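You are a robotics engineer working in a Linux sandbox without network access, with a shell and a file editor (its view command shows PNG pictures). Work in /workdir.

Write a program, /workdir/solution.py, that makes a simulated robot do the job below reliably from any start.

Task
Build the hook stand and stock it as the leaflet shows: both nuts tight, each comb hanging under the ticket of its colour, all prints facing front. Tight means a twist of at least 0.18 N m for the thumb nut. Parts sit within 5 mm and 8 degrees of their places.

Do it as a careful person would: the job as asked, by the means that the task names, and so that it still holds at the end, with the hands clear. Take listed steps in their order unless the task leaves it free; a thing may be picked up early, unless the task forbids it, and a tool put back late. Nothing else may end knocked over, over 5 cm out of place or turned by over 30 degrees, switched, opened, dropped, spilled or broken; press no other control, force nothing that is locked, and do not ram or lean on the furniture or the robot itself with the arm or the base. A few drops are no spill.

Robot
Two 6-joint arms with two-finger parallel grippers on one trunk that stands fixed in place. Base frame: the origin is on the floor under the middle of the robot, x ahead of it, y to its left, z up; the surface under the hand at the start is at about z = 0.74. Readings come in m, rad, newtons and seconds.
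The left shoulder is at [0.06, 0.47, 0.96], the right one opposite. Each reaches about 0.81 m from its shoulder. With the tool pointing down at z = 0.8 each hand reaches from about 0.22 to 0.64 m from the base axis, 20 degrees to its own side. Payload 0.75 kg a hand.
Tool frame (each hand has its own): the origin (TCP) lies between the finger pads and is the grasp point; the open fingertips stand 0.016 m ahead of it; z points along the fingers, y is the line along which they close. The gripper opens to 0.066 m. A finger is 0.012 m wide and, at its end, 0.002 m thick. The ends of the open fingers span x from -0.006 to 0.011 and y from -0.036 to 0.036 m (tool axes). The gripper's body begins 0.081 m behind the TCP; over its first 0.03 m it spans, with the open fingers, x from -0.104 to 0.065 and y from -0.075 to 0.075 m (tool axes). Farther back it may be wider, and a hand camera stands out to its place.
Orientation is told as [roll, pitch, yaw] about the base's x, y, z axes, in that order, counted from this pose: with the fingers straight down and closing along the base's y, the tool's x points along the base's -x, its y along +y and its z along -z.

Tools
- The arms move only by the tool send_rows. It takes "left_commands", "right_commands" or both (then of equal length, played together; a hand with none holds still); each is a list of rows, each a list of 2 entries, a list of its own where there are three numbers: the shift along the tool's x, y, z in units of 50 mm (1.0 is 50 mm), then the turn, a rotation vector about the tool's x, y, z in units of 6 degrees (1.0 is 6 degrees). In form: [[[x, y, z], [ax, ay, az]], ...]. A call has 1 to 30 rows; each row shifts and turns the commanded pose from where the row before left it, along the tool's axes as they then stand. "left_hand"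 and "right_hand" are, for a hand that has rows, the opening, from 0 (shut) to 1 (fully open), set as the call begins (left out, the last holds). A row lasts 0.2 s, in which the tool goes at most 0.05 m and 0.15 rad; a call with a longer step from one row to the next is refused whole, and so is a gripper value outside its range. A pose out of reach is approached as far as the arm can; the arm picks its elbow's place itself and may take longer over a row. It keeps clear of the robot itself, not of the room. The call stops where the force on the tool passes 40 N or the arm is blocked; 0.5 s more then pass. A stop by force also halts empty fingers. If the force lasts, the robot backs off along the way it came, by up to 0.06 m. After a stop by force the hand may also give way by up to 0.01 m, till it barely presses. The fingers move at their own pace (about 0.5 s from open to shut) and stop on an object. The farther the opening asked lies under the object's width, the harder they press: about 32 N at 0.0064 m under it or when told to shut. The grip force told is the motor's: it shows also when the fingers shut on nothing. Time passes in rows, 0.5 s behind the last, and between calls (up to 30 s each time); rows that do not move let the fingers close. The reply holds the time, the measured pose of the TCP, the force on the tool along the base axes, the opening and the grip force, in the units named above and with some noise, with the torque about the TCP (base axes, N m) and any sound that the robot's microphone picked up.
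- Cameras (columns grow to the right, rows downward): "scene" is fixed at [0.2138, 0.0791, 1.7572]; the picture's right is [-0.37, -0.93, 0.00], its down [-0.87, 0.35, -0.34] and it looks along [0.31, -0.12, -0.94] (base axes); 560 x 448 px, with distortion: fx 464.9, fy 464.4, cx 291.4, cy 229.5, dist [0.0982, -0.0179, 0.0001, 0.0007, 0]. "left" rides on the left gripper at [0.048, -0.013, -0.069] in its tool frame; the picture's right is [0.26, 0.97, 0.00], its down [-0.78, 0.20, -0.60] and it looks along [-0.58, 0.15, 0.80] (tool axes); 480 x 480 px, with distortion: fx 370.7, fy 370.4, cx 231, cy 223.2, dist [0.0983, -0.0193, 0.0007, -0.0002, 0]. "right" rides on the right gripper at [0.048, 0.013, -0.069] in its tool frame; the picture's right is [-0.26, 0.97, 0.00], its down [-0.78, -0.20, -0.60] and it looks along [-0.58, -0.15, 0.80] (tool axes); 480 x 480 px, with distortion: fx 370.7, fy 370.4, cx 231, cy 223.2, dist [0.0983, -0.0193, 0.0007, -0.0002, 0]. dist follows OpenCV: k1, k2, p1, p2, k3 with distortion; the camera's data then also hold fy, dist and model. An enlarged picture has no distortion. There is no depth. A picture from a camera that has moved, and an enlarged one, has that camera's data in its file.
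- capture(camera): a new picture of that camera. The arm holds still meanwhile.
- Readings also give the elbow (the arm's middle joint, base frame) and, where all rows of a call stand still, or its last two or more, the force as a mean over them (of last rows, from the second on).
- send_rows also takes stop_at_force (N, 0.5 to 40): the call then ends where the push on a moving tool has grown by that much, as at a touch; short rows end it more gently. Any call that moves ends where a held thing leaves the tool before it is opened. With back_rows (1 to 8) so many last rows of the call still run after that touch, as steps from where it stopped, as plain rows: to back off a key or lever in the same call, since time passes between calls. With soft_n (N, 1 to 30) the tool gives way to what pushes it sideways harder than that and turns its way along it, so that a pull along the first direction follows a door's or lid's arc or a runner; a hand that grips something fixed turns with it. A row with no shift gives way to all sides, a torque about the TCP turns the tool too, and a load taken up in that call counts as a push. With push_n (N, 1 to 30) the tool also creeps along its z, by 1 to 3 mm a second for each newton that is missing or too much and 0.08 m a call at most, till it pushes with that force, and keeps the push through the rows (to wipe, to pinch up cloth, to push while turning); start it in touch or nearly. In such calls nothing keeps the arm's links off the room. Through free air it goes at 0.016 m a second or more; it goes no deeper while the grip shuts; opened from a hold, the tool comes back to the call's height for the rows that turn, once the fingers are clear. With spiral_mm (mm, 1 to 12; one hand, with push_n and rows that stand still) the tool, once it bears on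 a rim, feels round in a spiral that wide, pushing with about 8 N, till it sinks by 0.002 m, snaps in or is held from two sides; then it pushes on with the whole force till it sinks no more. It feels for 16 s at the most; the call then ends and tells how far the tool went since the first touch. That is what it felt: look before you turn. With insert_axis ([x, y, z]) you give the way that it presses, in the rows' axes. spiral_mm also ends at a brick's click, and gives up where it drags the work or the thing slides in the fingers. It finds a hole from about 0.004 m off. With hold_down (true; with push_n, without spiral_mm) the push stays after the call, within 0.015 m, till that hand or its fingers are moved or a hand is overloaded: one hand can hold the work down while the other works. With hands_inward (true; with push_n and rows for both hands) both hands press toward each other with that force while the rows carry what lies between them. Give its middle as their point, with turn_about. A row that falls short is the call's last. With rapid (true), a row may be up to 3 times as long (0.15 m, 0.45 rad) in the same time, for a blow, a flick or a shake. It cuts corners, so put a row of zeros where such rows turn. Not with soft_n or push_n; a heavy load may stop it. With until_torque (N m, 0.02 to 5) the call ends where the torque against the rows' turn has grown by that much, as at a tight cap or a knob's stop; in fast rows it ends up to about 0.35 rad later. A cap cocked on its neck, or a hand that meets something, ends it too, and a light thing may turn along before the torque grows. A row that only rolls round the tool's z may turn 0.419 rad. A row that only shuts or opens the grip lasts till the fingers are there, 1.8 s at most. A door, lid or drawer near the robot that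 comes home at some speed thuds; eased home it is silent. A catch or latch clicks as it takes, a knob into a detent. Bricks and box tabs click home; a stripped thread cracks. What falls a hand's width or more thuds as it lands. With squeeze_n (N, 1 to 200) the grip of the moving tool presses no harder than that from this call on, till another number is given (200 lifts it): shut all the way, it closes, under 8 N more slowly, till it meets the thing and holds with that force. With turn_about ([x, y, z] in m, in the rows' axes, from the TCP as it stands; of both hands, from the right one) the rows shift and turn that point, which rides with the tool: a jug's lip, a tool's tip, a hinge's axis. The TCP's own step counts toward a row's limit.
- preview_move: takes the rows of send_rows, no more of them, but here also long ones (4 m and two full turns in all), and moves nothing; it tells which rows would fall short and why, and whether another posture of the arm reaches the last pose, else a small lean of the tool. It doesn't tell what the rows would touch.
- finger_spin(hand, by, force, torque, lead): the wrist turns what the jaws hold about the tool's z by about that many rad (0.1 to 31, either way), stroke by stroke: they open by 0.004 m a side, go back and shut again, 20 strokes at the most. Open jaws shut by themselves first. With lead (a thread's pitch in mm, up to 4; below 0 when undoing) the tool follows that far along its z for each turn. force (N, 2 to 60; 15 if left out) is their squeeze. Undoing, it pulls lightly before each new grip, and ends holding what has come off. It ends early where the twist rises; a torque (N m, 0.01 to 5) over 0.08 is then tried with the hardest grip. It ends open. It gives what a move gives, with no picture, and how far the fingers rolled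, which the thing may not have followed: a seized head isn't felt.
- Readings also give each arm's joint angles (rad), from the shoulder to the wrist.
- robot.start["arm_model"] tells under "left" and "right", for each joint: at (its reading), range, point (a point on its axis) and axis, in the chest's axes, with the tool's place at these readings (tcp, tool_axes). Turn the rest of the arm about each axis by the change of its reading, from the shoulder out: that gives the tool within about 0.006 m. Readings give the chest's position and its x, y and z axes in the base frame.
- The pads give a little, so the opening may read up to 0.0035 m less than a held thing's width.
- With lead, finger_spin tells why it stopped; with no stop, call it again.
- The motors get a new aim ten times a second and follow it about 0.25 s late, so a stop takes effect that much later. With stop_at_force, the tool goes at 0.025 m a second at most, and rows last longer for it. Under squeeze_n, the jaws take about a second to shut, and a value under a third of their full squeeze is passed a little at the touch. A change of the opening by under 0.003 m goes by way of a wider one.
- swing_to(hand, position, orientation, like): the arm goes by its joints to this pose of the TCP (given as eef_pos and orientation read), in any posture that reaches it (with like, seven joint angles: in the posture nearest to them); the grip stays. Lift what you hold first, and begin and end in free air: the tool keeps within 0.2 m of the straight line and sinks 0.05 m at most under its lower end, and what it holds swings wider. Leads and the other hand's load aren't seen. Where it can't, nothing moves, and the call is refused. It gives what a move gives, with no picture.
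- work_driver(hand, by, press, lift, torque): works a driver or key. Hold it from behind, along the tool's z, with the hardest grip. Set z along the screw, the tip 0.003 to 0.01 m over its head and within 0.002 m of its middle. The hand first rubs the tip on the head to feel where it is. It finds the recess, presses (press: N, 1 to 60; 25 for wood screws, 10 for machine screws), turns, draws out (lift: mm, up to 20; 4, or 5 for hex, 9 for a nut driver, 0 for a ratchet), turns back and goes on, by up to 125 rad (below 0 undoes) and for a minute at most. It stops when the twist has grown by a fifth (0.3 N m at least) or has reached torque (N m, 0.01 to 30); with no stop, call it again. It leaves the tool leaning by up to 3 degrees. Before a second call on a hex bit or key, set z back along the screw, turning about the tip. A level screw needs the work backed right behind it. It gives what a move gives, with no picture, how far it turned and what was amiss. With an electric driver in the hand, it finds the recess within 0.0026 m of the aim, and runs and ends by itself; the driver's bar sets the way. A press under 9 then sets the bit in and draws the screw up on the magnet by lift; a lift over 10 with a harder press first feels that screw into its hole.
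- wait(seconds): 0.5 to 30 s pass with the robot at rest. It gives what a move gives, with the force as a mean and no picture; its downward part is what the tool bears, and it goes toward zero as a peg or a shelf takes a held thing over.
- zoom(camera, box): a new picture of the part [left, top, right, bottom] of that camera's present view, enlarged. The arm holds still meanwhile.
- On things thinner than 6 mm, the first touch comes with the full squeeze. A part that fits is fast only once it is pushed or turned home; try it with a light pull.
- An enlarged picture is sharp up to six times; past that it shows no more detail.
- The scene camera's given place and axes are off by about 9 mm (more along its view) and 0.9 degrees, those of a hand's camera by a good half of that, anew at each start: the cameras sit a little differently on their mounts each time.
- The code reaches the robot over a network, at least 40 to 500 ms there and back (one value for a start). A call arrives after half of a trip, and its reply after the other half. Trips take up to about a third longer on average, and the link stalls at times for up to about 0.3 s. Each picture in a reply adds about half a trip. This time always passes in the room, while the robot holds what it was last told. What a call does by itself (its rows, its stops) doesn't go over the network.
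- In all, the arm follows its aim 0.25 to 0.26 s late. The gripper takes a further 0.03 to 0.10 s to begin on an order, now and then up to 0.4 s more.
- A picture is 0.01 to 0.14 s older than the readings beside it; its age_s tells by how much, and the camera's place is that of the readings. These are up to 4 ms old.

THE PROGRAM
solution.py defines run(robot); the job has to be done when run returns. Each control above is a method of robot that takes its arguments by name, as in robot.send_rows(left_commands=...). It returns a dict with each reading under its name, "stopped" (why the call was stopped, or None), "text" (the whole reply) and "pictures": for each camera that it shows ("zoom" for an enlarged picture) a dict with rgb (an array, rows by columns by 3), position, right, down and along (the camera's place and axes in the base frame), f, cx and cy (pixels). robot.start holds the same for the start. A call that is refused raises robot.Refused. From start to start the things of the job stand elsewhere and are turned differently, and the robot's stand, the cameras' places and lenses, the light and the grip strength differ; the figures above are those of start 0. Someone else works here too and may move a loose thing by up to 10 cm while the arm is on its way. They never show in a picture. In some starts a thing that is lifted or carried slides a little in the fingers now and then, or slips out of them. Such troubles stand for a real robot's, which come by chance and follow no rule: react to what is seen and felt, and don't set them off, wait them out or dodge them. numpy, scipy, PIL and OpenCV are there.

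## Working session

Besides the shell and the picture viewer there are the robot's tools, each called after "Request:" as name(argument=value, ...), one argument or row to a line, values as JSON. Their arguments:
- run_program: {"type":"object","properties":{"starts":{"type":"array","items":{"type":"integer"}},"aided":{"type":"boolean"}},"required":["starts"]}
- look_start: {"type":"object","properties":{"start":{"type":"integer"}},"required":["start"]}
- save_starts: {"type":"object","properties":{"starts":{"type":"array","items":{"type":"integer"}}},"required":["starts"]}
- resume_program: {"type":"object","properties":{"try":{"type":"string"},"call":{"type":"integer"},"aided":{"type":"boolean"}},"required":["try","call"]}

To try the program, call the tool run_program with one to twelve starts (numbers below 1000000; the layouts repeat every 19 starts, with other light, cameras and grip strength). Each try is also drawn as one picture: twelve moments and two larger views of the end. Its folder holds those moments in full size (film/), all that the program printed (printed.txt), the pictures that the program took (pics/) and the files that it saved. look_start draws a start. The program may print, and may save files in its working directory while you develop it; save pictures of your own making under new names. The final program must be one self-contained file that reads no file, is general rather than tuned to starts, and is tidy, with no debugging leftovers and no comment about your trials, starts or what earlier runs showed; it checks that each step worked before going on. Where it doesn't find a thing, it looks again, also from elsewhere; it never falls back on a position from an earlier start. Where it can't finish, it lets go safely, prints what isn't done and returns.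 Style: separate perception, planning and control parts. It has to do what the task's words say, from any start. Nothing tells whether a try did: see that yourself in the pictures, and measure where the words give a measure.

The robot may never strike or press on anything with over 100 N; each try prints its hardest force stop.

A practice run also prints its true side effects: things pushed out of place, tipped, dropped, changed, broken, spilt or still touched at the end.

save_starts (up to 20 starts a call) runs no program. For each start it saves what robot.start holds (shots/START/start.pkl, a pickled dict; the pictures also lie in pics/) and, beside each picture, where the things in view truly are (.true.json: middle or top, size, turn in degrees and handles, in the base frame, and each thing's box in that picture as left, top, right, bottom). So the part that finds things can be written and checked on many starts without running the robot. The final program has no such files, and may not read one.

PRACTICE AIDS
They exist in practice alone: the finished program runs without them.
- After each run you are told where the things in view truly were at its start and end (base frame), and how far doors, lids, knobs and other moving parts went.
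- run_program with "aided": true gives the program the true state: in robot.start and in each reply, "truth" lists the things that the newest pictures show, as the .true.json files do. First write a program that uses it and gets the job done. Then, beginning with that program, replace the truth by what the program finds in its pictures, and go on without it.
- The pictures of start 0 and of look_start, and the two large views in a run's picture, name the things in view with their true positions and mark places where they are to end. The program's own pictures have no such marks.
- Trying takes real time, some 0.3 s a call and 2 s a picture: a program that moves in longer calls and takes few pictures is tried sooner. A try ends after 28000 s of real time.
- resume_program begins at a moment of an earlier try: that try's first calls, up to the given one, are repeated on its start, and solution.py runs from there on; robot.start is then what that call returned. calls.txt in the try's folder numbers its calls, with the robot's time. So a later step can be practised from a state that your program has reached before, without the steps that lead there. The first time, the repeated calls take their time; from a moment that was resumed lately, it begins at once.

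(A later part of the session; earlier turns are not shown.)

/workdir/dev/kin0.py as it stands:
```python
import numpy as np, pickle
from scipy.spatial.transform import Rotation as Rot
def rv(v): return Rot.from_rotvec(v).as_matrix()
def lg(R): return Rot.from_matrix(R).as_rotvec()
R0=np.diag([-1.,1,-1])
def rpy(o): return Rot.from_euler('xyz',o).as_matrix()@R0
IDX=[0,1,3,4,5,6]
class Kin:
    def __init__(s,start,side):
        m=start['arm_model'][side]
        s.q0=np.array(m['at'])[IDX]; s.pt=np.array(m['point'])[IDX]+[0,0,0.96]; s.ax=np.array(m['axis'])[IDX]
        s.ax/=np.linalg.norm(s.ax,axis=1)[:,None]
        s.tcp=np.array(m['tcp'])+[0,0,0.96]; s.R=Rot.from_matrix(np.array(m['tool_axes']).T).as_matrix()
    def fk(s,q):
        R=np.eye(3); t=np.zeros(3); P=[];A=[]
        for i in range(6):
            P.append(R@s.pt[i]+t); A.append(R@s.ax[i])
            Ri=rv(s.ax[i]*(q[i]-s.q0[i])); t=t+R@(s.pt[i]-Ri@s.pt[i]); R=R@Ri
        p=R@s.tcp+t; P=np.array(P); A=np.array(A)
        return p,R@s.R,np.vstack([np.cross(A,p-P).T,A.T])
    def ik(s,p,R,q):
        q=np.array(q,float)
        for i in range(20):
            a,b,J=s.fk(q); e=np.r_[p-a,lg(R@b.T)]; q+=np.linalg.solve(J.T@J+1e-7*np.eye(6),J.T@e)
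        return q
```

```bash
cd /workdir && cat src/c_vision.py
```

```text
# ======================================================================================
# Perception: fitting the shapes' edges to pictures
# ======================================================================================

class Frame:
    """A place in a tree of poses; with a shape it is a thing that can be seen and hit."""

    def __init__(self, name, local, parent=None, shape=None):
        self.name, self.local, self.parent, self.shape = name, local, parent, shape

    @property
    def world(self):
        return self.local if self.parent is None else self.parent.world @ self.local

    @world.setter
    def world(self, T):
        self.local = T if self.parent is None else inv(self.parent.world) @ T

    def chain(self):
        return [self] + (self.parent.chain() if self.parent else [])

    def attach(self, parent):
        T = self.world
        self.parent = parent
        self.world = T


def camera_pose(picture):
    left, _, right = np.linalg.svd(np.array([picture["right"], picture["down"], picture["along"]]).T)
    return pose(picture["position"], left @ right)


class View:
    """One picture, with the frame of the camera that took it (x right, y down, z along)."""

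    def __init__(self, picture, camera):
        self.rgb, self.camera = picture["rgb"], camera
        self.image = cv2.GaussianBlur(self.rgb.astype(np.float32), (0, 0), 0.8)
        self.focal = np.array([picture["f"], picture.get("fy", picture["f"])])
        self.centre = np.array([picture["cx"], picture["cy"]])
        self.radial = np.asarray(picture.get("dist", np.zeros(5)))[:2]
        self.size = np.array(self.rgb.shape[1::-1])

    def stretch(self, flat):
        r2 = np.minimum((flat ** 2).sum(-1, keepdims=True), 3.0)
        return 1 + self.radial[0] * r2 + self.radial[1] * r2 ** 2

    def pixels(self, flat):
        return flat * self.stretch(flat) * self.focal + self.centre

    def flats(self, pixels):
        flat = bent = (np.asarray(pixels, float) - self.centre) / self.focal
        for _ in range(4):
            flat = bent / self.stretch(flat)
        return flat

    def project(self, points):
        seen = apply(inv(self.camera.world), points)
        return self.pixels(seen[..., :2] / np.maximum(seen[..., 2:], 1e-3))

    def on_level(self, pixels, height):
        """Where the rays through these pixels meet a level plane."""
        T, flat = self.camera.world, self.flats(pixels)
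        rays = flat @ T[:3, :2].T + T[:3, 2]
        return T[:3, 3] + rays * (height - T[2, 3]) / rays[..., 2:]

    def inside(self, pixels, margin=0.0):
        return ((pixels >= margin) & (pixels <= self.size - 1 - margin)).all(-1)

    def sample(self, pixels):
        grid = np.ascontiguousarray(pixels, np.float32)
        return cv2.remap(self.image, grid, None, cv2.INTER_LINEAR, borderMode=cv2.BORDER_REPLICATE)


class Caster:
    """Tells, for rays of one camera, how far they get and which colour they should meet."""

    def __init__(self, camera_pose, things):
        to_camera = inv(camera_pose)
        planes, colours, hulls = [], [], []
        for thing in things:
            T, shape = to_camera @ thing.world, thing.shape
            normals = shape.planes[..., :3] @ T[:3, :3].T
            planes.append(np.concatenate([normals, (shape.planes[..., 3] - normals @ T[:3, 3])[..., None]], -1))
            colours.append(shape.colours)
            hulls.append(apply(T, shape.hulls))
        self.planes = np.concatenate(planes).astype(np.float32)
        rise = self.planes[..., :3] @ to_camera[:3, 2]
        self.colours = np.concatenate(colours) * (0.58 + 0.42 * np.clip(rise, -0.4, 1))[..., None]
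        hulls = np.concatenate(hulls)
        flat = hulls[..., :2] / np.maximum(hulls[..., 2:], 1e-4)
        self.low, self.high = flat.min(1), flat.max(1)
        self.low[(hulls[..., 2] < 1e-3).any(1)], self.high[(hulls[..., 2] < 1e-3).any(1)] = -9, 9
        self.low[(hulls[..., 2] < 1e-3).all(1)] = 99

    def cast(self, flat):
        depth, colour = np.full(len(flat), 9.0), np.tile(ROOM_GREY, (len(flat), 1))
        if not len(flat):
            return depth, colour
        near = np.nonzero((self.low < flat.max(0)).all(1) & (self.high > flat.min(0)).all(1))[0]
        low, high, x, y = self.low[near], self.high[near], flat[:, :1], flat[:, 1:]
        ray, solid = np.nonzero((x > low[:, 0]) & (x < high[:, 0]) & (y > low[:, 1]) & (y < high[:, 1]))
        solid = near[solid]
        planes, aim = self.planes[solid], flat[ray].astype(np.float32)
        slope = planes[..., 0] * aim[:, :1] + planes[..., 1] * aim[:, 1:] + planes[..., 2]
        slope[slope == 0] = 1e-9
        reach = -planes[..., 3] / slope
        entries = np.where(slope < 0, reach, -np.inf)
        face, entry = entries.argmax(1), entries.max(1)
        hit = np.nonzero((entry < np.where(slope > 0, reach, np.inf).min(1)) & (entry > 2 * MM))[0]
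        hit = hit[np.argsort(-entry[hit])]
        depth[ray[hit]], colour[ray[hit]] = entry[hit], self.colours[solid[hit], face[hit]]
        return depth, colour


class Edges:
    """Points along the edges of one thing that should show in one view, and what the picture has near them."""
    CANDIDATES = 4

    def __init__(self, view, thing, caster, spacing, limit):
        self.view, self.thing = view, thing
        shape, T = thing.shape, inv(view.camera.world) @ thing.world
        edge, fraction = self.spread(view, shape, T, spacing)
        start, end = shape.corners[shape.ends[edge, 0]], shape.corners[shape.ends[edge, 1]]
        points = start + (end - start) * fraction[:, None]
        seen = apply(T, points)
        ahead = seen + unit(end - start) @ T[:3, :3].T * 1e-4
        flat = seen[:, :2] / seen[:, 2:]
        along = unit(view.pixels(ahead[:, :2] / ahead[:, 2:]) - view.pixels(flat))
        across = along[:, ::-1] * [1, -1]
        step = across * 1.3 / view.focal
        depth, colour = caster.cast(np.vstack([flat - step, flat + step, flat - step / 20, flat + step / 20]))
        depth, colour = depth.reshape(4, -1), colour.reshape(4, -1, 3)
        painted = shape.paint[edge].any(1)
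        colour[0, painted] = shape.paint[edge[painted]]
        contrast = (colour[1] - colour[0]) / (colour[1] + colour[0] + 30).mean(1, keepdims=True)
        strength = np.linalg.norm(contrast, axis=1)
        sharp = painted | (np.abs(colour[3] - colour[2]).max(1) > 3)
        clear = (depth[2:].max(0) > seen[:, 2] - 0.4 * MM) & (depth[:2].min(0) > seen[:, 2] - 8 * MM)
        keep = np.nonzero(clear & sharp & (strength > 0.07))[0]
        if len(keep) > limit:
            keep = keep[np.linspace(0, len(keep) - 1, limit).astype(int)]
        self.edge, self.fraction, self.points = edge[keep], fraction[keep], points[keep]
        self.pixels, self.across, self.along = view.pixels(flat[keep]), across[keep], along[keep]
        self.contrast, self.strength = unit(contrast[keep]), strength[keep]
        self.scale = view.focal[0] / seen[keep, 2]
        self.reach = self.response = self.offsets = self.weights = None

    @staticmethod
    def spread(view, shape, T, spacing):
        """Even steps in the picture along the edges that face the camera."""
        ends = apply(T, shape.corners)[shape.ends]
        facing = np.einsum("efk,ek->ef", shape.normals @ T[:3, :3].T, ends[:, 0]) < 0
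        edge = np.nonzero(np.where(shape.outline_only, facing[:, 0] != facing[:, 1], facing.any(1)))[0]
        start, run = ends[edge, 0], ends[edge, 1] - ends[edge, 0]
        (left, top), (right, bottom) = view.flats(np.array([[6.0, 6.0], view.size - 7.0]))
        walls = np.array([[1, 0, -left], [-1, 0, right], [0, 1, -top], [0, -1, bottom], [0, 0, 1]])
        offset, slope = start @ walls.T - [0, 0, 0, 0, 0.02], run @ walls.T + 1e-12
        first = np.maximum(np.where(slope > 0, -offset / slope, 0).max(1), 0)
        last = np.minimum(np.where(slope < 0, -offset / slope, 1).min(1), 1)
        shown = last > first
        edge, start, run, first, last = edge[shown], start[shown], run[shown], first[shown], last[shown]
        a, b = start + run * first[:, None], start + run * last[:, None]
        length = np.linalg.norm(a[:, :2] / a[:, 2:] - b[:, :2] / b[:, 2:], axis=1) * view.focal[0]
        count = np.where(length > 2.5, np.maximum(length // spacing, 1), 0).astype(int)
        which = np.repeat(np.arange(len(edge)), count)
        share = (np.arange(len(which)) - np.repeat(np.cumsum(count) - count, count) + 0.5) / count[which]
        share = share * a[which, 2] / (share * a[which, 2] + (1 - share) * b[which, 2])
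        return edge[which], first[which] + share * (last - first)[which]

    def __len__(self):
        return len(self.points)

    def scan(self, reach):
        """How much the picture looks like the expected edge, at each pixel across it (0 to 1)."""
        self.reach = reach = int(np.ceil(reach)) + 1
        steps = np.arange(-reach - 1, reach + 2.0)
        line = self.pixels[:, None] + steps[:, None] * self.across[:, None]
        profile = sum(self.view.sample(line + k * self.along[:, None]) for k in (-1.5, 0, 1.5)) / 3
        change = profile[:, 2:] - profile[:, :-2]
        match = np.einsum("nsk,nk->ns", change, self.contrast)
        agreement = np.maximum(match, 0) / (np.linalg.norm(change, axis=2) + 1e-3)
        rise = np.maximum(match, 0) * self.view.inside(line[:, 1:-1], 1)
        level = (profile[:, 2:] + profile[:, :-2]).mean(2) + 30
        relative = rise * agreement / level / np.minimum(0.05 + 0.25 * self.strength, 0.16)[:, None]
        self.response = relative ** 2 / (relative ** 2 + 0.6)
        before, middle, after = rise[:, :-2], rise[:, 1:-1], rise[:, 2:]
        peaks = np.where((middle > before) & (middle >= after), self.response[:, 1:-1], 0)
        best = np.argsort(-peaks, axis=1)[:, :self.CANDIDATES]
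        before, middle, after = (np.take_along_axis(side, best, 1) for side in (before, middle, after))
        self.weights = np.take_along_axis(peaks, best, 1)
        self.offsets = best + 1 - reach + np.clip((after - before) / (4 * middle - 2 * (before + after) + 1e-6), -1, 1)

    def moved(self):
        """How far across its edge each point lies now from where the picture was scanned."""
        return ((self.view.project(apply(self.thing.world, self.points)) - self.pixels) * self.across).sum(1)

    def gradient(self, frame):
        """Pixels across the edges for each unit of a twist of this frame along the base axes."""
        sign = (frame in self.thing.chain()) - (frame in self.view.camera.chain())
        if not sign:
            return None
        T, points = self.view.camera.world, apply(self.thing.world, self.points)
        seen = (points - T[:3, 3]) @ T[:3, :3]
        flat = seen[:, :2] / seen[:, 2:]
        pull = np.column_stack([self.across, -(self.across * flat).sum(1)]) @ T[:3, :3].T
        pull *= sign * self.view.focal[0] * self.view.stretch(flat) / seen[:, 2:]
        return np.hstack([pull, cross(points - frame.world[:3, 3], pull)])

    def matches(self, moved, tolerance):
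        """For each point: the pixels to its likeliest edge in the picture, and the trust in that."""
        errors = self.offsets - moved[:, None]
        trust = self.weights / (1 + (errors / np.reshape(tolerance, (-1, 1))) ** 2) ** 2
        best = trust.argmax(1)[:, None]
        return np.take_along_axis(errors, best, 1)[:, 0], np.take_along_axis(trust, best, 1)[:, 0]


def doubt(shift_mm, turn_deg):
    """Standard deviations of a frame's place, along and about its own axes."""
    return np.concatenate([np.broadcast_to(shift_mm, 3) * MM, np.broadcast_to(turn_deg, 3) * DEG])


class Fit:
    """Moves the free frames, each within its doubt, till the subjects' edges lie on those in the views."""

    def __init__(self, views, subjects, scenery, free, limit=400):
        self.views, self.subjects, self.scenery, self.limit = views, subjects, scenery, limit
        self.frames, self.doubts = list(free), np.concatenate(list(free.values()))
        self.priors = self.state()
        self.edges, self.normal = [], np.eye(len(self.doubts))

    def state(self):
        return [frame.local.copy() for frame in self.frames]

    def restore(self, state):
        for frame, local in zip(self.frames, state):
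            frame.local = local.copy()

    def sample(self):
        self.edges = []
        for view in self.views:
            caster = Caster(view.camera.world, self.scenery)
            for thing in self.subjects:
                if self.in_sight(view, thing):
                    self.edges.append(Edges(view, thing, caster, 6, self.limit))
        self.edges = [edges for edges in self.edges if len(edges) >= 3]
        return bool(self.edges)

    @staticmethod
    def in_sight(view, thing):
        middle = apply(inv(view.camera.world) @ thing.world, thing.shape.middle)
        low, high = view.flats(np.array([[0.0, 0.0], view.size]))
        room = thing.shape.radius * 1.5
        return (middle[2] > -room and (middle[:2] + room > low * middle[2]).all()
                and (middle[:2] - room < high * middle[2]).all())

    def jacobian(self, edges):
        """Pixels across the edges for each standard deviation of each free frame."""
        result = np.zeros((len(edges), len(self.doubts)))
        for i, frame in enumerate(self.frames):
            gradient = edges.gradient(frame)
            if gradient is not None:
                result[:, 6 * i:6 * i + 6] = (gradient.reshape(-1, 2, 3) @ frame.world[:3, :3]).reshape(-1, 6)
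        return result * self.doubts

    def step(self, change):
        for frame, twist in zip(self.frames, (change * self.doubts).reshape(-1, 6)):
            frame.local = frame.local @ pose(twist[:3], rot(twist[3:]))

    def drift(self):
        moves = [inv(prior) @ frame.local for prior, frame in zip(self.priors, self.frames)]
        return np.concatenate([twist_between(np.eye(4), move) for move in moves]) / self.doubts

    def search(self, keep):
        """The best few changes from a coarse search, two principal directions at a time."""
        jacobian = np.vstack([self.jacobian(edges) for edges in self.edges])
        power, axes = np.linalg.eigh(jacobian.T @ jacobian / len(jacobian))
        sizes, axes = np.sqrt(np.maximum(power[::-1], 1e-12)), axes[:, ::-1]
        reach = int(min(3.0 * np.percentile(np.linalg.norm(jacobian, axis=1), 85) + 4, 200))
        for edges in self.edges:
            edges.scan(reach)
        thin = slice(None, None, 1 + len(jacobian) // 350)
        response = np.vstack([edges.response for edges in self.edges])[thin].astype(np.float32)
        effect = (jacobian @ axes)[thin].astype(np.float32)
        rows = np.arange(len(response)) * (response.shape[1] + 2)
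        beam = np.zeros((1, len(sizes)))
        for first in range(0, 6, 2):
            if sizes[first] < 1.0:
                break
            slack = max(1.2, 0.6 * np.linalg.norm(sizes[first + 2:]), sizes[first] / 12)
            table = cv2.dilate(response, np.ones((1, 2 * int(slack) + 1), np.uint8))
            table = cv2.GaussianBlur(table, (0, 1), slack / 2)
            table = np.pad(table - 0.6 * table.mean(1, keepdims=True), ((0, 0), (1, 1)))
            counts = [int(min(3 * sizes[k] / slack, 30)) for k in (first, first + 1)]
            grid = np.array(list(itertools.product(*(np.linspace(-3, 3, 2 * n + 1) * (n > 0) for n in counts))))
            trials = np.repeat(beam, len(grid), 0)
            trials[:, first:first + 2] = np.tile(grid, (len(beam), 1))
            columns = trials[:, :first + 2].astype(np.float32) @ effect[:, :first + 2].T + reach + 2.5
            scores = table.ravel()[rows + np.clip(columns, 0, table.shape[1] - 1).astype(np.int32)].mean(1)
            scores -= 0.004 * (trials ** 2).sum(1)
            beam = []
            while len(beam) < keep + 2 and scores.max() > -9:
                beam.append(trials[scores.argmax()])
                scores[np.linalg.norm((trials - beam[-1]) * sizes, axis=1) < 2 * slack] = -99
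            beam = np.array(beam)
        return beam[:keep] @ axes.T

    def refine(self, tolerances):
        """Gauss-Newton steps with ever stricter matches; gives the share of edge points that were found."""
        if not self.sample():
            return 0.0
        for edges in self.edges:
            edges.scan(2 * tolerances[0] + 2)
            repeats = np.minimum(np.bincount(edges.edge)[edges.edge], 12)
            edges.variance = 0.5 ** 2 + repeats * (0.07 * MM * edges.scale) ** 2
        jacobians = [self.jacobian(edges) for edges in self.edges]
        for tolerance in tolerances:
            self.normal, pull = np.eye(len(self.doubts)), -self.drift()
            for edges, jacobian in zip(self.edges, jacobians):
                errors, trust = edges.matches(edges.moved(), np.hypot(tolerance, 0.2 * MM * edges.scale))
                weighted = jacobian.T * trust / (edges.variance + (tolerance / 3) ** 2)
                self.normal += weighted @ jacobian
                pull += weighted @ errors
            self.step(np.linalg.solve(self.normal, pull))
        return self.support()

    def solve(self, tries=3):
        if not self.sample():
            return self
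        start, results = self.state(), []
        for change in self.search(tries) if tries else [0.0]:
            self.restore(start)
            self.step(change)
            support = self.refine((5, 4, 3, 2, 1.5))
            results.append((support - 0.003 * (self.drift() ** 2).sum(), self.state()))
            if support > 0.75:
                break
        self.restore(max(results, key=lambda result: result[0])[1])
        self.refine((2.5, 1.5, 1.2, 1.0))
        return self

    def support(self, thing=None):
        """Share of the edge points (of one thing) that lie on a fitting edge in the pictures."""
        trust = [edges.matches(edges.moved(), np.hypot(2.5, 0.5 * MM * edges.scale))[1]
                 for edges in self.edges if thing in (None, edges.thing)]
        return float(np.minimum(np.concatenate(trust) * 1.4, 1).mean()) if trust else 0.0

    def count(self, thing=None):
        return sum(len(edges) for edges in self.edges if thing in (None, edges.thing))

    def spread(self, thing, other, point):
        """Standard deviations of the place of a point of one thing against another (base axes)."""
        effect = np.zeros((6, len(self.doubts)))
        for i, frame in enumerate(self.frames):
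            T = frame.world
            block = np.kron(np.eye(2), T[:3, :3])
            block[:3, 3:] = cross(T[:3, :3].T, apply(thing.world, point) - T[:3, 3]).T
            effect[:, 6 * i:6 * i + 6] = block * ((frame in thing.chain()) - (frame in other.chain()))
        effect *= self.doubts
        return np.sqrt(np.diag(effect @ np.linalg.solve(self.normal, effect.T)))
```

```bash
cd /workdir && cat src/d_arm.py; cat dev/base0.py dev/room.py dev/common.py dev/sheet.py
```

```text
# ======================================================================================
# Control: the arms
# ======================================================================================

class Trouble(Exception):
    """A step did not work; the message tells how."""


def about_y(angle):
    cosine, sine = np.cos(angle), np.sin(angle)
    return np.array([[cosine, 0, sine], [0, 1, 0], [-sine, 0, cosine]])


def about_z(angle):
    cosine, sine = np.cos(angle), np.sin(angle)
    return np.array([[cosine, -sine, 0], [sine, cosine, 0], [0, 0, 1]])


class Links:
    """Kinematics of an arm with waist, shoulder, elbow and a wrist whose three axes meet."""

    def __init__(self, model, chest):
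        self.used = [i for i, (low, high) in enumerate(model["range"]) if high > low]
        points, axes, angles = (np.array(model[key])[self.used] for key in ("point", "axis", "at"))
        self.signs = np.where([True, False, False, True, False, True], np.sign(axes[0, 2]), 1.0)
        self.limits = np.array(model["range"])[self.used]
        self.shoulder = points[1] + chest
        upper = points[2] - points[1]
        self.upper, self.fore = np.linalg.norm(upper), np.linalg.norm(points[4] - points[2])
        self.hand = np.linalg.norm(model["tcp"] - points[4])
        self.crook = np.arctan2(upper @ about_z(angles[0] * self.signs[0])[:, 0], upper[2]) - angles[1]

    def chain(self, joints):
        """Poses of the upper arm, the forearm and the tool."""
        waist = about_z(joints[0])
        upper, fore = waist @ about_y(joints[1] + self.crook), waist @ about_y(joints[1] + joints[2])
        tool = fore @ about_z(joints[3]) @ about_y(joints[4]) @ about_z(joints[5])
        elbow = self.shoulder + upper[:, 2] * self.upper
        tcp = elbow + fore[:, 2] * self.fore + tool[:, 2] * self.hand
        return pose(self.shoulder, upper), pose(elbow, fore), pose(tcp, tool)

    def tool(self, joints):
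        return self.chain(joints)[2]

    def jacobian(self, joints):
        upper, fore, tool = self.chain(joints)
        axes = np.array([UP, upper[:3, 1], fore[:3, 1], fore[:3, 2], fore[:3, :3] @ about_z(joints[3])[:, 1], tool[:3, 2]])
        levers = [tool[:3, 3] - self.shoulder] * 2 + [tool[:3, 3] - fore[:3, 3]] + [tool[:3, 2] * self.hand] * 3
        return np.hstack([cross(axes, np.array(levers)), axes]).T

    def joints_for(self, T):
        """The posture with the elbow up and the wrist bent down; the arm is straight if the pose is too far."""
        wrist = T[:3, 3] - T[:3, 2] * self.hand - self.shoulder
        cosine = (wrist @ wrist - self.upper ** 2 - self.fore ** 2) / (2 * self.upper * self.fore)
        waist, bend = np.arctan2(wrist[1], wrist[0]), np.arccos(min(max(cosine, -1.0), 1.0))
        lean = (np.arctan2(np.hypot(*wrist[:2]), wrist[2])
                - np.arctan2(self.fore * np.sin(bend), self.upper + self.fore * np.cos(bend)))
        rest = (about_z(waist) @ about_y(lean + bend)).T @ T[:3, :3]
        return np.array([waist, lean - self.crook, bend + self.crook, np.arctan2(rest[1, 2], rest[0, 2]),
                         np.arccos(min(max(rest[2, 2], -1.0), 1.0)), np.arctan2(rest[2, 1], -rest[2, 0])])

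    def strain(self, joints):
        """0 for an easy posture, 1 where the arm is as stretched or a joint as far turned as may be used."""
        margins = np.minimum(joints - self.limits[:, 0], self.limits[:, 1] - joints)
        return max(0.0, (1.0 - joints[2] + self.crook) / 0.6, (0.6 - joints[4]) / 0.35, (0.4 - margins.min()) / 0.3,
                   (abs(joints[3]) - 1.3) / 0.8)


class Calibration:
    """Where the tool truly is for a reading: joint offsets, sag and the arm's place, learnt from pictures."""
    NOISE = doubt(0.8, 0.15)

    def __init__(self, links):
        self.links = links
        self.values = np.zeros(19)
        self.covariance = np.diag(np.concatenate([[0.025] * 6, [0.02] * 4, doubt((12, 12, 3), (0.3, 0.3, 0.7)),
                                                  [0.4 * DEG] * 3]) ** 2)
        self.last, self.rest = np.full(6, 9.0), np.zeros(6)

    def loads(self, joints):
        """What the offsets and the weight of the outer arm add to each joint, for each of their values."""
        drop = self.links.jacobian(joints)[2]
        return np.hstack([np.eye(6), np.diag(-drop / [1, 0.5, 0.3, 0.2, 0.2, 1])[:, 1:5]])

    def offsets(self, joints):
        nearness = np.exp(-np.sum((joints - self.last) ** 2) / 0.3)
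        return self.loads(joints) @ self.values[:10] + self.rest * nearness

    def mounts(self):
        shoulder = pose(self.links.shoulder)
        return twisted(shoulder, self.values[10:16]) @ inv(shoulder), pose(rotation=rot(self.values[16:]))

    def chain(self, joints):
        (root, tip), (upper, fore, tool) = self.mounts(), self.links.chain(joints + self.offsets(joints))
        return root @ upper, root @ fore, root @ tool @ tip

    def tool(self, joints):
        return self.chain(joints)[2]

    def joints_for(self, T):
        root, tip = self.mounts()
        joints = true = self.links.joints_for(inv(root) @ T @ inv(tip))
        for _ in range(2):
            joints = true - self.offsets(joints)
        return joints

    def effects(self, joints):
        T, root = self.tool(joints), np.eye(6)
        root[:3, 3:] = cross(np.eye(3), T[:3, 3] - self.links.shoulder).T
        return np.hstack([self.links.jacobian(joints) @ self.loads(joints), root, np.eye(6)[:, 3:] @ T[:3, :3]])

    def uncertainty(self, joints):
        """The doubt of the tool's place at a posture."""
        effects = np.kron(np.eye(2), self.tool(joints)[:3, :3].T) @ self.effects(joints)
        return np.sqrt(np.diag(effects @ self.covariance @ effects.T) + 2 * self.NOISE ** 2)

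    def learn(self, joints, seen, trusted):
        """Takes in the tool's place as seen; only a well seen place in a new posture teaches the whole model."""
        self.rest = np.zeros(6)
        if trusted and np.abs(joints - self.last).max() > 0.08:
            effects = self.effects(joints)
            gain = self.covariance @ effects.T @ np.linalg.inv(
                effects @ self.covariance @ effects.T + np.diag(self.NOISE ** 2))
            self.values += gain @ twist_between(self.tool(joints), seen)
            self.covariance -= gain @ effects @ self.covariance
        self.last = joints.copy()
        root, tip = self.mounts()
        self.rest = wrap(self.links.joints_for(inv(root) @ seen @ inv(tip)) - joints - self.offsets(joints))


class Arm:
    """One arm with its gripper and camera. Its frames tell where they truly are."""
    SLACK = np.array([2.0, 15, 4, 2, 2, 2]) * 1e-3
    LEAN = 0.5 * DEG
    FULL_WIDTH = 0.066
    STILL = [[0.0, 0.0, 0.0], [0.0, 0.0, 0.0]]

    def __init__(self, robot, side):
        self.robot, self.side = robot, side
        self.links = Links(robot.start["arm_model"][side], np.array(robot.start["chest position"]))
        self.calibration = Calibration(self.links)
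        self.hand = Frame(f"{side} hand", np.eye(4), None, hand_shape(1 if side == "left" else -1))
        self.fingers = [Frame(f"{side} finger", np.eye(4), self.hand, finger_shape(sign)) for sign in (1, -1)]
        self.limbs = [Frame(f"{side} {name}", np.eye(4), None, SHAPES[name]) for name in ("upper arm", "forearm")]
        self.held = self.joints = self.width = self.reply = None
        self.read(robot.start)
        self.command, self.lead = self.joints.copy(), np.zeros(6)
        mount = inv(self.links.tool(self.joints)) @ camera_pose(robot.start["pictures"][side])
        self.camera = Frame(f"{side} camera", mount, self.hand)

    @property
    def body(self):
        return self.limbs + [self.hand] + self.fingers

    def read(self, reply):
        """Takes the joint angles from a reply, made finer by the tool's pose that it tells."""
        roll, pitch, yaw = reply[f"{self.side}_orientation"]
        told = pose(reply[f"{self.side}_eef_pos"], about_z(yaw) @ about_y(pitch) @ rot([roll, 0, 0]) @ about_y(np.pi))
        joints = np.array(reply[f"{self.side}_joint angles"])[self.links.used] * self.links.signs
        weights = np.repeat([8.0, 1.0], 3)
        jacobian = self.links.jacobian(joints) * weights[:, None]
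        error = twist_between(self.links.tool(joints), told) * weights
        self.joints = joints + np.linalg.solve(jacobian.T @ jacobian + 0.02 * np.eye(6), jacobian.T @ error)
        self.width, self.reply = reply[f"{self.side}_width"], reply
        self.place_frames()

    def place_frames(self):
        self.limbs[0].local, self.limbs[1].local, self.hand.local = self.calibration.chain(self.joints)
        for finger, sign in zip(self.fingers, (1, -1)):
            finger.local = pose((0, sign * self.width / 2, 0))

    def rows_to(self, aim, pace):
        """Rows that take the motors' command straight to these joint angles."""
        poses = [self.links.tool(joints) for joints in np.linspace(self.command, aim, 5)]
        shift, turn = np.max([gap_between(a, b) for a, b in zip(poses, poses[1:])], 0) * 4
        count = int(max(shift / 0.044, turn / 0.135) / pace) + 1
        poses = [self.links.tool(joints) for joints in np.linspace(self.command, aim, count + 1)]
        self.command = np.array(aim)
        steps = [inv(a) @ b for a, b in zip(poses, poses[1:])]
        return [[(step[:3, 3] / 0.05).tolist(), (rotvec(step[:3, :3]) / (6 * DEG)).tolist()] for step in steps]

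    def send(self, rows, width=None, **options):
        if width is not None:
            options[f"{self.side}_hand"] = float(np.clip(width / self.FULL_WIDTH, 0, 1))
        for first in range(0, len(rows), 30):
            self.read(self.robot.send_rows(**{f"{self.side}_commands": rows[first:first + 30]}, **options))
            if self.reply["stopped"]:
                self.command, self.lead = self.joints.copy(), np.zeros(6)
                raise Trouble(f"the {self.side} arm was stopped: {self.reply['stopped']}")

    def lead_for(self, change):
        """Joints that turn back must first take up the slack of their friction; gives what that adds."""
        before, self.lead = self.lead, np.where(np.abs(change) > 5e-4, np.sign(change) * self.SLACK, self.lead)
        return self.lead - before

    def follow(self, path, pace=1.0, width=None):
        """Goes through postures. A short way starts from the present command, so that its lag is made up for."""
        rows, last, lag = [], self.joints, self.command - self.joints - self.lead
        for joints in path:
            if np.abs(self.lead_for(joints - last)).max() > 0.01 and np.abs(joints - last).max() > 0.01:
                rows += self.rows_to(last + lag + self.lead, 1.0)
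            lag = lag * np.exp(-np.sum((joints - last) ** 2))
            rows += self.rows_to(joints + lag + self.lead, pace)
            last = joints
        self.send(rows + [self.STILL] * (len(rows) > 4), width)

    def line(self, *poses):
        """Postures along straight lines from the hand's place through these poses."""
        path, last = [], self.hand.world
        for T in poses:
            twist = twist_between(last, T)
            count = int(max(np.linalg.norm(twist[:3]) / 0.02, np.linalg.norm(twist[3:]) / 0.1)) + 1
            path += [self.calibration.joints_for(twisted(last, twist * k / count)) for k in range(1, count + 1)]
            last = T
        return path

    def step_to(self, T, point, pace=0.5):
        """A short move that puts a point of the hand right and leaves a slight lean as it is."""
        now = self.hand.world
        turn = twist_between(now, T)[3:]
        rotation = rot(turn * (np.linalg.norm(turn) > self.LEAN)) @ now[:3, :3]
        self.follow(self.line(pose(apply(T, point) - rotation @ point, rotation)), pace)
import sys; sys.path.insert(0,'/workdir/dev')
from common import *
from sheet import sheet
g=load('src/a_geometry.py','src/b_parts.py','src/c_vision.py'); globals().update({k:v for k,v in g.items() if not k.startswith('__')})
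from kin0 import rpy,Kin,IDX
np.set_printoptions(precision=2,suppress=True,linewidth=200)
U=np.array([1e3,1e3,1e3,57.3,57.3,57.3])
def campose(p): 
    R=np.array([p['right'],p['down'],p['along']]).T; u,s,v=np.linalg.svd(R); return pose(p['position'],u@v)
def world0():
    kit=Frame('table',at(470,0,740),None,SHAPES['table']); W={'table':kit}
    def add(n,k,T): W[n]=Frame(n,T,kit,SHAPES[k])
    add('lm','left mat',at()); add('rm','right mat',at()); add('base','base',at(576.85-470,-3.72,0,-6.75)); add('bar','bar',at(437.74-470,-26.99,0,1.81))
    for i,m in enumerate(UPRIGHT_HOLDERS): add(f'u{i}','upright',at(*m,6))
    add('panel','panel',at(*PANEL_HOLDER,6,90)); add('sign','sign',at(*SIGN_HOLDER,6))
    for i,y in enumerate(HOOK_HOLDERS): add(f'h{i}','hook',at(RAIL_X,y,RAIL_TOP))
    for c,m,t in zip(COLOURS,COMB_HOLDERS,TICKET_HOLDERS):
        add(c+' comb',c+' comb',at(*m,6)@pose((0,0,0),rot([0,-1.53*DEG,0]))); add(c+' ticket',c+' ticket',at(*t,6))
    return W
def plot(series,size=(300,400),title=''):
    im=np.full((size[0],size[1],3),255,np.uint8); X=np.concatenate([s[0] for s in series]); Y=np.concatenate([s[1] for s in series])
    x0,x1,y0,y1=X.min(),X.max()+1e-9,Y.min(),Y.max()+1e-9
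    f=lambda x,y:(int(35+(x-x0)/(x1-x0)*(size[1]-45)),int(size[0]-20-(y-y0)/(y1-y0)*(size[0]-40)))
    if y0<0<y1: cv2.line(im,f(x0,0),f(x1,0),(200,200,200))
    for s,c in zip(series,[(200,0,0),(0,0,220),(0,150,0),(0,150,200),(150,0,150),(0,0,0)]):
        P=[f(x,y) for x,y in zip(*s)]
        for a,b in zip(P,P[1:]): cv2.line(im,a,b,c,1,cv2.LINE_AA)
        for a in P: cv2.circle(im,a,2,c,-1)
    for t,p in((f'{y1:.1f}',(0,22)),(f'{y0:.1f}',(0,size[0]-20)),(f'{x0:.1f}',(30,size[0]-4)),(f'{x1:.1f}',(size[1]-45,size[0]-4)),(title,(80,12))): cv2.putText(im,t,p,0,.4,(0,0,0))
    return im
from base0 import *
OFF=[(0,0),(-.1,-.1),(0,0),(0,-.1),(-.1,.05),(-.05,0),(-.1,0),(-.05,0),(-.05,.1),(-.1,.05),(-.05,.1),(-.05,0),(0,.05),(-.05,.05),(-.05,.1),(0,-.05),(-.05,-.1),(-.05,0),(-.05,.05)]
def cam(s):
    st=pickle.load(open(f'shots/{s}/start.pkl','rb')); W=world0(); W['table'].local=at(470+OFF[s][0]*1e3,OFF[s][1]*1e3,740); del W['base'],W['bar']
    p=st['pictures']['scene']; c=Frame('c',campose(p)); v=View(p,c)
    f=Fit([v],[w for k,w in W.items() if k!='table'],list(W.values()),{c:doubt((6,6,9),.7)}).solve(3)
    return v,W,f
def ortho(v,kit,z,x=(-450,600),y=(-800,900),res=2):
    X,Y=np.meshgrid(np.arange(x[1],x[0],-res),np.arange(y[1],y[0],-res),indexing='ij')
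    P=apply(kit,np.stack([X,Y,0*X+z],-1)*MM); im=cv2.remap(v.rgb,v.project(P).astype(np.float32),None,cv2.INTER_LINEAR)[...,::-1].copy()
    for a in range(-800,900,100):
        cv2.line(im,((y[1]-a)//res,0),((y[1]-a)//res,2000),(0,0,255) if a==0 else (0,200,200),1); cv2.line(im,(0,(x[1]-a)//res),(2000,(x[1]-a)//res),(0,0,255) if a==0 else (0,200,200),1)
    return im
if __name__=='__main__':
    ims=[]
    for s in (0,1,10,16):
        v,W,f=cam(s); print(s,f.support(),f.drift()); ims.append(ortho(v,W['table'].world,0))
    sheet(ims,'pics/a.png',2)
import pickle,sys,os,time,json
def load(*files):
    g={}
    for f in files: exec(compile(open('/workdir/'+f).read(),f,'exec'),g)
    return g
def overlay(g,view,edges_list,scale=1,good=True):
    import numpy as np,cv2
    im=cv2.resize(np.ascontiguousarray(view.rgb[...,::-1]),None,fx=scale,fy=scale,interpolation=cv2.INTER_CUBIC)
    for e in edges_list:
        if e.view is not view: continue
        px=view.project(g['apply'](e.thing.world,e.points))
        tr=e.matches(e.moved(),np.hypot(2.5,0.5e-3*e.scale))[1] if e.offsets is not None else np.ones(len(px))
        for p,t in zip(px,tr):
            cv2.circle(im,tuple(int(v) for v in ((p+0.5)*scale-0.5)*8),9,(0,255,0) if t>0.4 else (0,0,255),-1,cv2.LINE_AA,3)
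    return im
import cv2,glob,sys,numpy as np,os
def sheet(fs,out,cols=4,size=None):
    ims=[]
    for f in fs:
        i=cv2.imread(f) if isinstance(f,str) else f
        if size: i=cv2.resize(i,(int(i.shape[1]*size/i.shape[0]),size),interpolation=cv2.INTER_AREA)
        if isinstance(f,str): cv2.putText(i,os.path.basename(f)[:-4],(3,14),0,0.5,(0,255,255),1)
        ims.append(i)
    H=max(i.shape[0] for i in ims); W=max(i.shape[1] for i in ims)
    rows=(len(ims)+cols-1)//cols
    M=np.zeros((rows*H,min(cols,len(ims))*W,3),np.uint8)
    for k,i in enumerate(ims): M[k//cols*H:k//cols*H+i.shape[0],k%cols*W:k%cols*W+i.shape[1]]=i
    cv2.imwrite(out,M)
if __name__=='__main__':
    sheet(sys.argv[3:],'/workdir/pics/a.png',int(sys.argv[1]),int(sys.argv[2]))
```

View /workdir/start0/pics/000_scene.png

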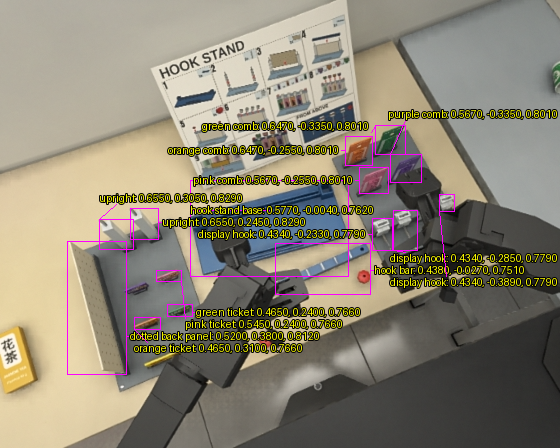

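View /workdir/pics/leaf.png

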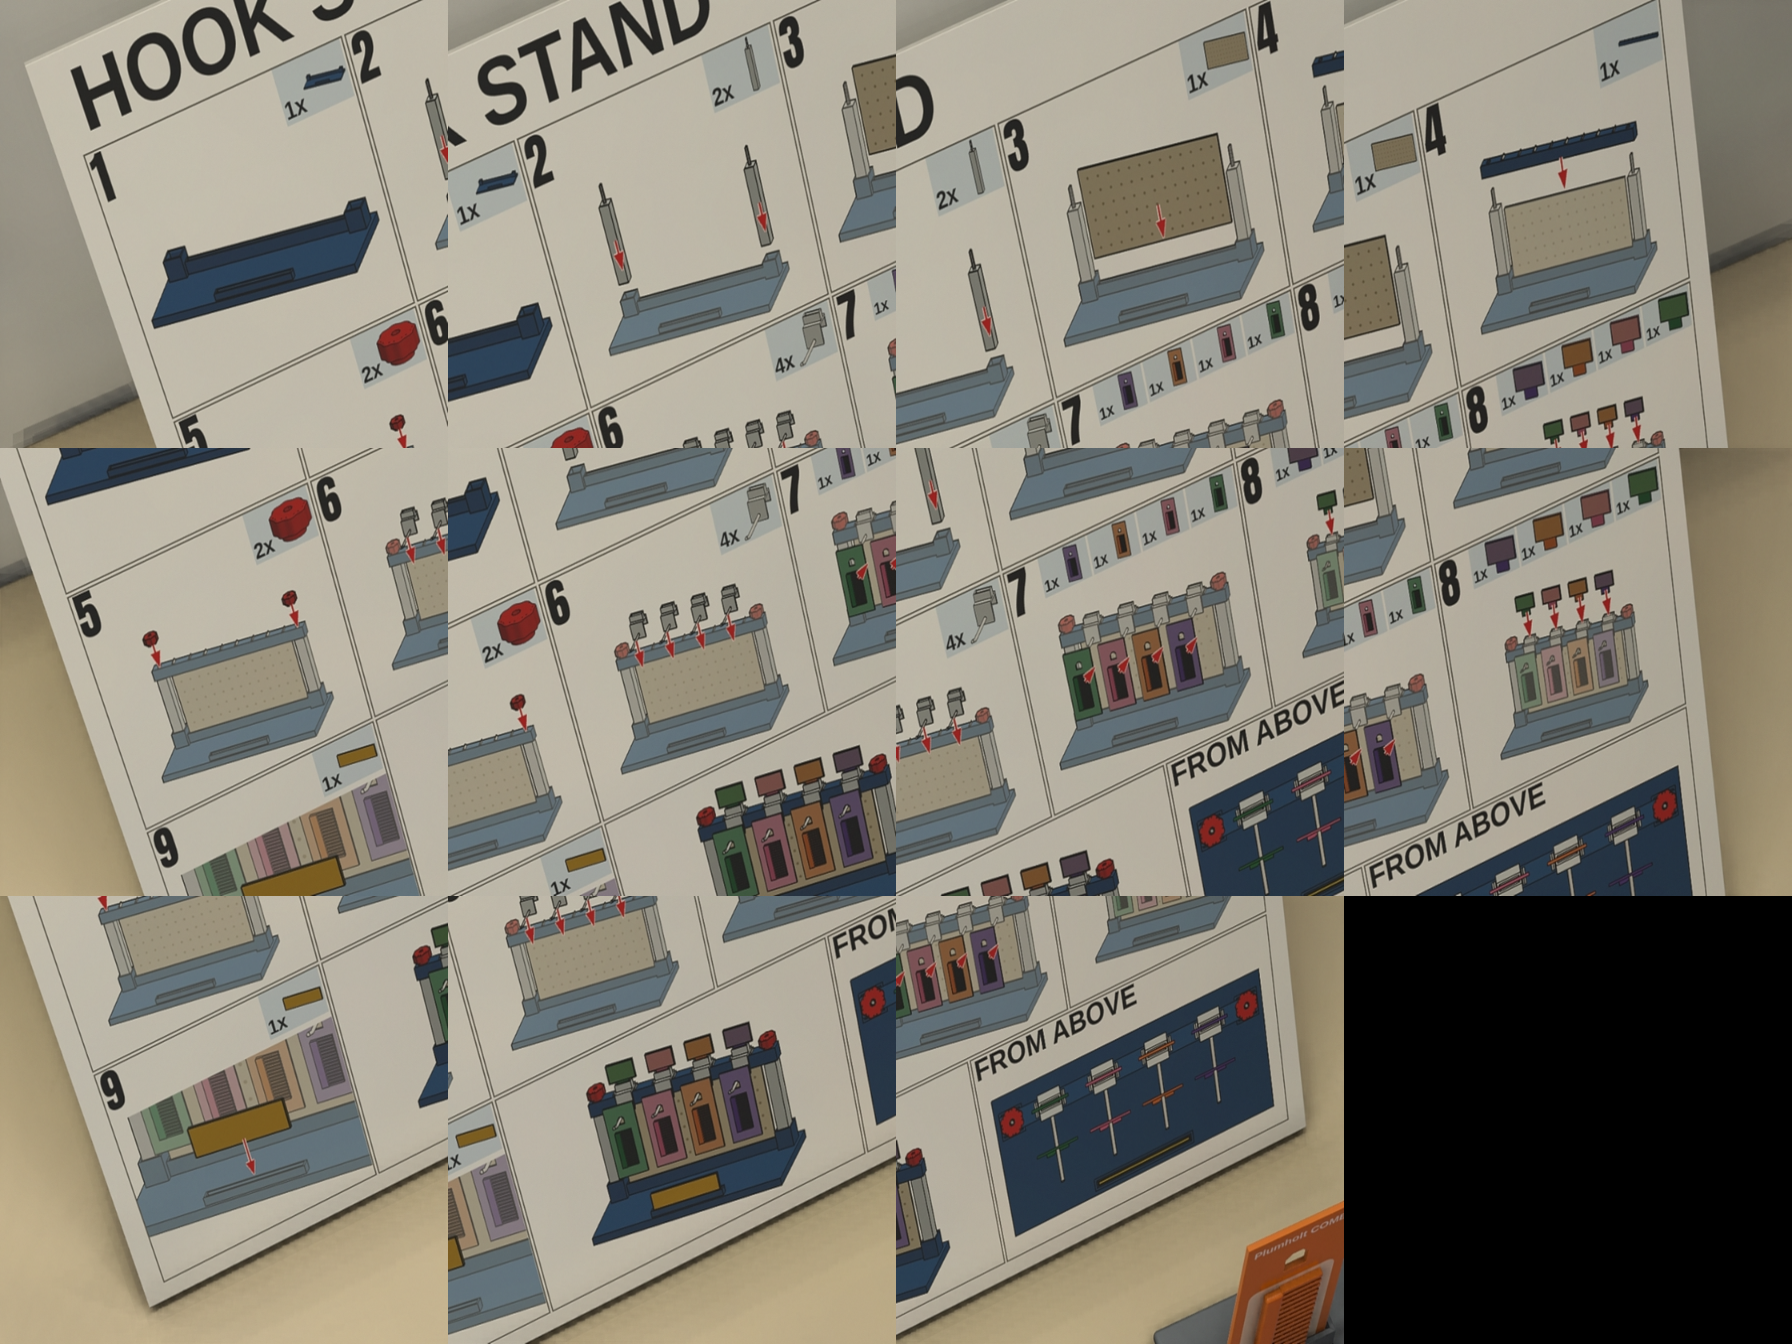

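```bash
cd /workdir && ls pics shots/0 shots/0/pics runs/005_start0 runs/006_start0 && cat shots/0/pics/000_scene.true.json | head -c 5000; cat exp/e7.py; cat dev/grip2.py
```

```text
pics:
a.png
leaf.png
m0.png
m1.png

runs/005_start0:
calls.txt
film
film.png
log.pkl
pics
printed.txt
solution.py

runs/006_start0:
calls.txt
film
film.png
log.pkl
pics
printed.txt
solution.py

shots/0:
pics
start.pkl

shots/0/pics:
000_left.json
000_left.png
000_left.true.json
000_right.json
000_right.png
000_right.true.json
000_scene.json
000_scene.png
000_scene.true.json
{"time_s": 0.0, "things": [{"name": "hook stand base", "centre": [0.577, -0.004, 0.762], "size": [0.34, 0.145, 0.044], "yaw": -97.0, "tilt": 0, "foot_top_z": [0.74, 0.784], "box": [190, 180, 348, 276]}, {"name": "upright", "centre": [0.655, 0.245, 0.829], "size": [0.02, 0.02, 0.166], "yaw": -90.0, "tilt": 0, "foot_top_z": [0.746, 0.912], "box": [130, 208, 158, 239]}, {"name": "upright", "centre": [0.655, 0.305, 0.829], "size": [0.02, 0.02, 0.166], "yaw": -90.0, "tilt": 0, "foot_top_z": [0.746, 0.912], "box": [99, 219, 133, 249]}, {"name": "dotted back panel", "centre": [0.52, 0.38, 0.812], "size": [0.262, 0.003, 0.132], "yaw": 0.0, "tilt": 0, "foot_top_z": [0.746, 0.878], "box": [67, 241, 126, 374]}, {"name": "hook bar", "centre": [0.438, -0.027, 0.751], "size": [0.328, 0.02, 0.023], "yaw": -88.0, "tilt": 0, "foot_top_z": [0.74, 0.763], "box": [275, 243, 370, 294]}, {"name": "display hook", "centre": [0.434, -0.233, 0.779], "size": [0.028, 0.099, 0.04], "yaw": -90.0, "tilt": 0, "foot_top_z": [0.759, 0.799], "box": [372, 218, 392, 250]}, {"name": "green comb", "centre": [0.647, -0.335, 0.801], "size": [0.052, 0.006, 0.11], "yaw": -90.0, "tilt": 2, "foot_top_z": [0.746, 0.856], "box": [375, 125, 405, 154]}, {"name": "green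 ticket", "centre": [0.465, 0.24, 0.766], "size": [0.046, 0.003, 0.041], "yaw": -90.0, "tilt": 0, "foot_top_z": [0.746, 0.787], "box": [167, 304, 192, 316]}, {"name": "display hook", "centre": [0.434, -0.285, 0.779], "size": [0.028, 0.099, 0.04], "yaw": -90.0, "tilt": 0, "foot_top_z": [0.759, 0.799], "box": [393, 210, 417, 250]}, {"name": "pink comb", "centre": [0.567, -0.255, 0.801], "size": [0.052, 0.006, 0.11], "yaw": -90.0, "tilt": 2, "foot_top_z": [0.746, 0.856], "box": [359, 167, 388, 193]}, {"name": "pink ticket", "centre": [0.545, 0.24, 0.766], "size": [0.046, 0.003, 0.041], "yaw": -90.0, "tilt": 0, "foot_top_z": [0.746, 0.787], "box": [156, 270, 181, 281]}, {"name": "display hook", "centre": [0.434, -0.337, 0.779], "size": [0.028, 0.099, 0.04], "yaw": -90.0, "tilt": 0, "foot_top_z": [0.759, 0.799]}, {"name": "orange comb", "centre": [0.647, -0.255, 0.801], "size": [0.052, 0.006, 0.11], "yaw": -90.0, "tilt": 2, "foot_top_z": [0.746, 0.856], "box": [345, 136, 372, 165]}, {"name": "orange ticket", "centre": [0.465, 0.31, 0.766], "size": [0.046, 0.003, 0.041], "yaw": -90.0, "tilt": 0, "foot_top_z": [0.746, 0.787], "box": [134, 317, 160, 329]}, {"name": "display hook", "centre": [0.434, -0.389, 0.779], "size": [0.028, 0.099, 0.04], "yaw": -90.0, "tilt": 0, "foot_top_z": [0.759, 0.799], "box": [439, 194, 454, 211]}, {"name": "purple comb", "centre": [0.567, -0.335, 0.801], "size": [0.052, 0.006, 0.11], "yaw": -90.0, "tilt": 2, "foot_top_z": [0.746, 0.856], "box": [390, 154, 421, 182]}]}import pickle,time
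def run(robot):
    np.set_printoptions(precision=1,suppress=True,linewidth=200)
    L=Arm(robot,'left'); R=Arm(robot,'right'); log=[]
    def P(x,y,z,tilt=0,az=0,roll=0): return pose((x,y,z),about_z(az*DEG)@about_y(np.pi-tilt*DEG)@about_z(roll*DEG))
    R.follow([R.calibration.joints_for(P(.25,-.42,1.05))])
    rng=np.random.default_rng(1); A=L
    for it,T in enumerate((P(.40,.15,.96),P(.40,-.1,.96,40,-90,90),P(.5,.3,.96,15,0,90),P(.38,0,.96,30,-90,90))):
        pt=inv(T)[:3,:3]@[0,0,-.04]
        A.follow([A.calibration.joints_for(shifted(T,[0,0,.03]))])
        for mode,sl in enumerate(([2,15,4,2,2,2],[2,15,0,0,0,0],[0,15,0,0,0,0])):
          A.SLACK=np.array(sl)*1e-3; A.lead=np.clip(A.lead,-A.SLACK,A.SLACK)
          for k in range(3):
            T2=twisted(T,np.r_[rng.normal(0,1.5,3)*MM,rng.normal(0,.6,3)*DEG]); E=[]
            for h in (30,16,12,9,6,3,0,-6):
                G=shifted(T2,[0,0,h*MM]); A.step_to(G,pt); E.append(np.r_[(apply(A.hand.world,pt)-apply(G,pt))*1e3,gap_between(G,A.hand.world)[1]*1e3])
            log.append((it,mode,np.array(E)))
    pickle.dump(log,open('log.pkl','wb'))
import sys; sys.path.insert(0,'/workdir/dev')
import measure, measure2
from measure2 import *
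from kin0 import rpy
F=dict(xa=-2.5,xb=7.5,t0=1.5,y0=0.,xk=22.,tk=18.,yk=1.5,xr=-20.)
def fshapes(F):
    class N: pass
    d=N(); d.__dict__.update(F); S={}
    for n,s in(('fa',1),('fb',-1)):
        S[n]=[Solid([(x,s*y,16) for x in(d.xa,d.xb) for y in(d.y0,d.y0+d.t0)]+[(x,s*y,-28) for x in(d.xr,d.xk) for y in(d.yk,d.tk)],(46,46,43)),
          prism([(14,-28),(d.xk,-28),(30,-40),(29,-60),(14,-60)],1,(s*2,s*21),(46,46,43),edges=False),prism([(d.xr,-28),(d.xr+6,-28),(-24,-55),(-29,-55)],1,(s*2,s*21),(46,46,43),edges=False)],[]
    return S
measure2.shapes=fshapes; measure2.build=lambda F:{k:Shape(*v) for k,v in fshapes(F).items()}
S=measure2.build(F)
MOUNT={}
st=pickle.load(open('shots/0/start.pkl','rb'))
for s in('left','right'):
    MOUNT[s]=inv(pose(st[s+'_eef_pos'],rpy(st[s+'_orientation'])))@campose(st['pictures'][s]); print(s,MOUNT[s][:3,3]*1000,rotvec(MOUNT[s][:3,:3]).round(5).tolist())
sets=[]
def add(view,hand,width):
    fs={}
    for n,s in(('fa',1),('fb',-1)): fs[n]=Frame(n,pose((0,s*width/2,0)),hand,S[n]); fs[n].kind=n
    sets.append((view,fs))
origin=Frame('o',np.eye(4)); free={}; cam=None
sc=Frame('scene',pickle.load(open('dev/m2.pkl','rb'))[2][0])
for l in pickle.load(open('runs/006_start0/log.pkl','rb')):
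    if l['kind']=='move': last=l['r']; continue
    (k,p),=l['r']['pictures'].items()
    if p['position'][2]<1.5:
        if cam is None: cam=Frame('cam',MOUNT['left'].copy()); free[cam]=doubt(3,.4)
        add(View(p,cam),origin,last['left_width']); print(last['left_width'])
    else:
        h=Frame('h',pose(last['left_eef_pos'],rpy(last['left_orientation']))); free[h]=doubt(6,2); add(View(p,sc),h,last['left_width'])
for i in range(1,19):
    st=pickle.load(open(f'shots/{i}/start.pkl','rb'))
    for s in('left','right'):
        c=Frame(s,MOUNT[s].copy()); free[c]=doubt(3,.4); add(View(st['pictures'][s],c),origin,st[s+'_width'])
class Multi(Fit):
    def sample(self):
        self.edges=[]
        for v,fs in sets:
            if v not in self.views: continue
            c=Caster(v.camera.world,list(fs.values()))
            for t in fs.values():
                e=Edges(v,t,c,6,400)
                k=(e.strength>0.4)&(e.points[:,2]>-0.026)
                for a in'edge fraction points pixels across along contrast strength scale'.split(): setattr(e,a,getattr(e,a)[k])
                if len(e)>3: self.edges.append(e)
        return True
measure2.Fit=Multi
pri={f:f.local.copy() for f in free}
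def place():
  for f in free:
    vs=[v for v,fs in sets if v.camera is f or fs['fa'].parent is f]
    f.local=pri[f].copy(); ft=Multi(vs,[],[],{f:free[f]}).solve(3); ft.refine((12,8,5,3,2)); f.sup=ft.support()
place()
class C: pass
c=C(); c.views=[v for v,_ in sets]
W={(i,n):t for i,(v,fs) in enumerate(sets) for n,t in fs.items()}
for it,tols in enumerate(((10,8,6,4),(6,4,3,2),(3,2,1.5),(2,1.5,1),(1.5,1),(1.5,1))):
    sd=bundle(W,[c],F,[k for k in F if k not in('xb',)],free,tols,sig=1.5)
    if it<5: place()
    print({k:round(float(v),2) for k,v in F.items()})
tw=np.array([twist_between(pri[f],f.local) for f in free if f.name in('left','right')])*[1e3,1e3,1e3,57.3,57.3,57.3]
print(tw.mean(0),tw.std(0),np.abs(tw).max(0),np.array([f.sup for f in free]))
for f in list(free)[:6]: print(f.name,twist_between(pri[f],f.local)*[1e3,1e3,1e3,57.3,57.3,57.3])
ft=Multi(c.views[:11],[],[],{origin:doubt(1e-3,1e-3)}); ft.refine((1,))
sheet([overlay(g,c.views[i],ft.edges) for i in(0,2,4,6,7,10)],'pics/a.png',3)
```

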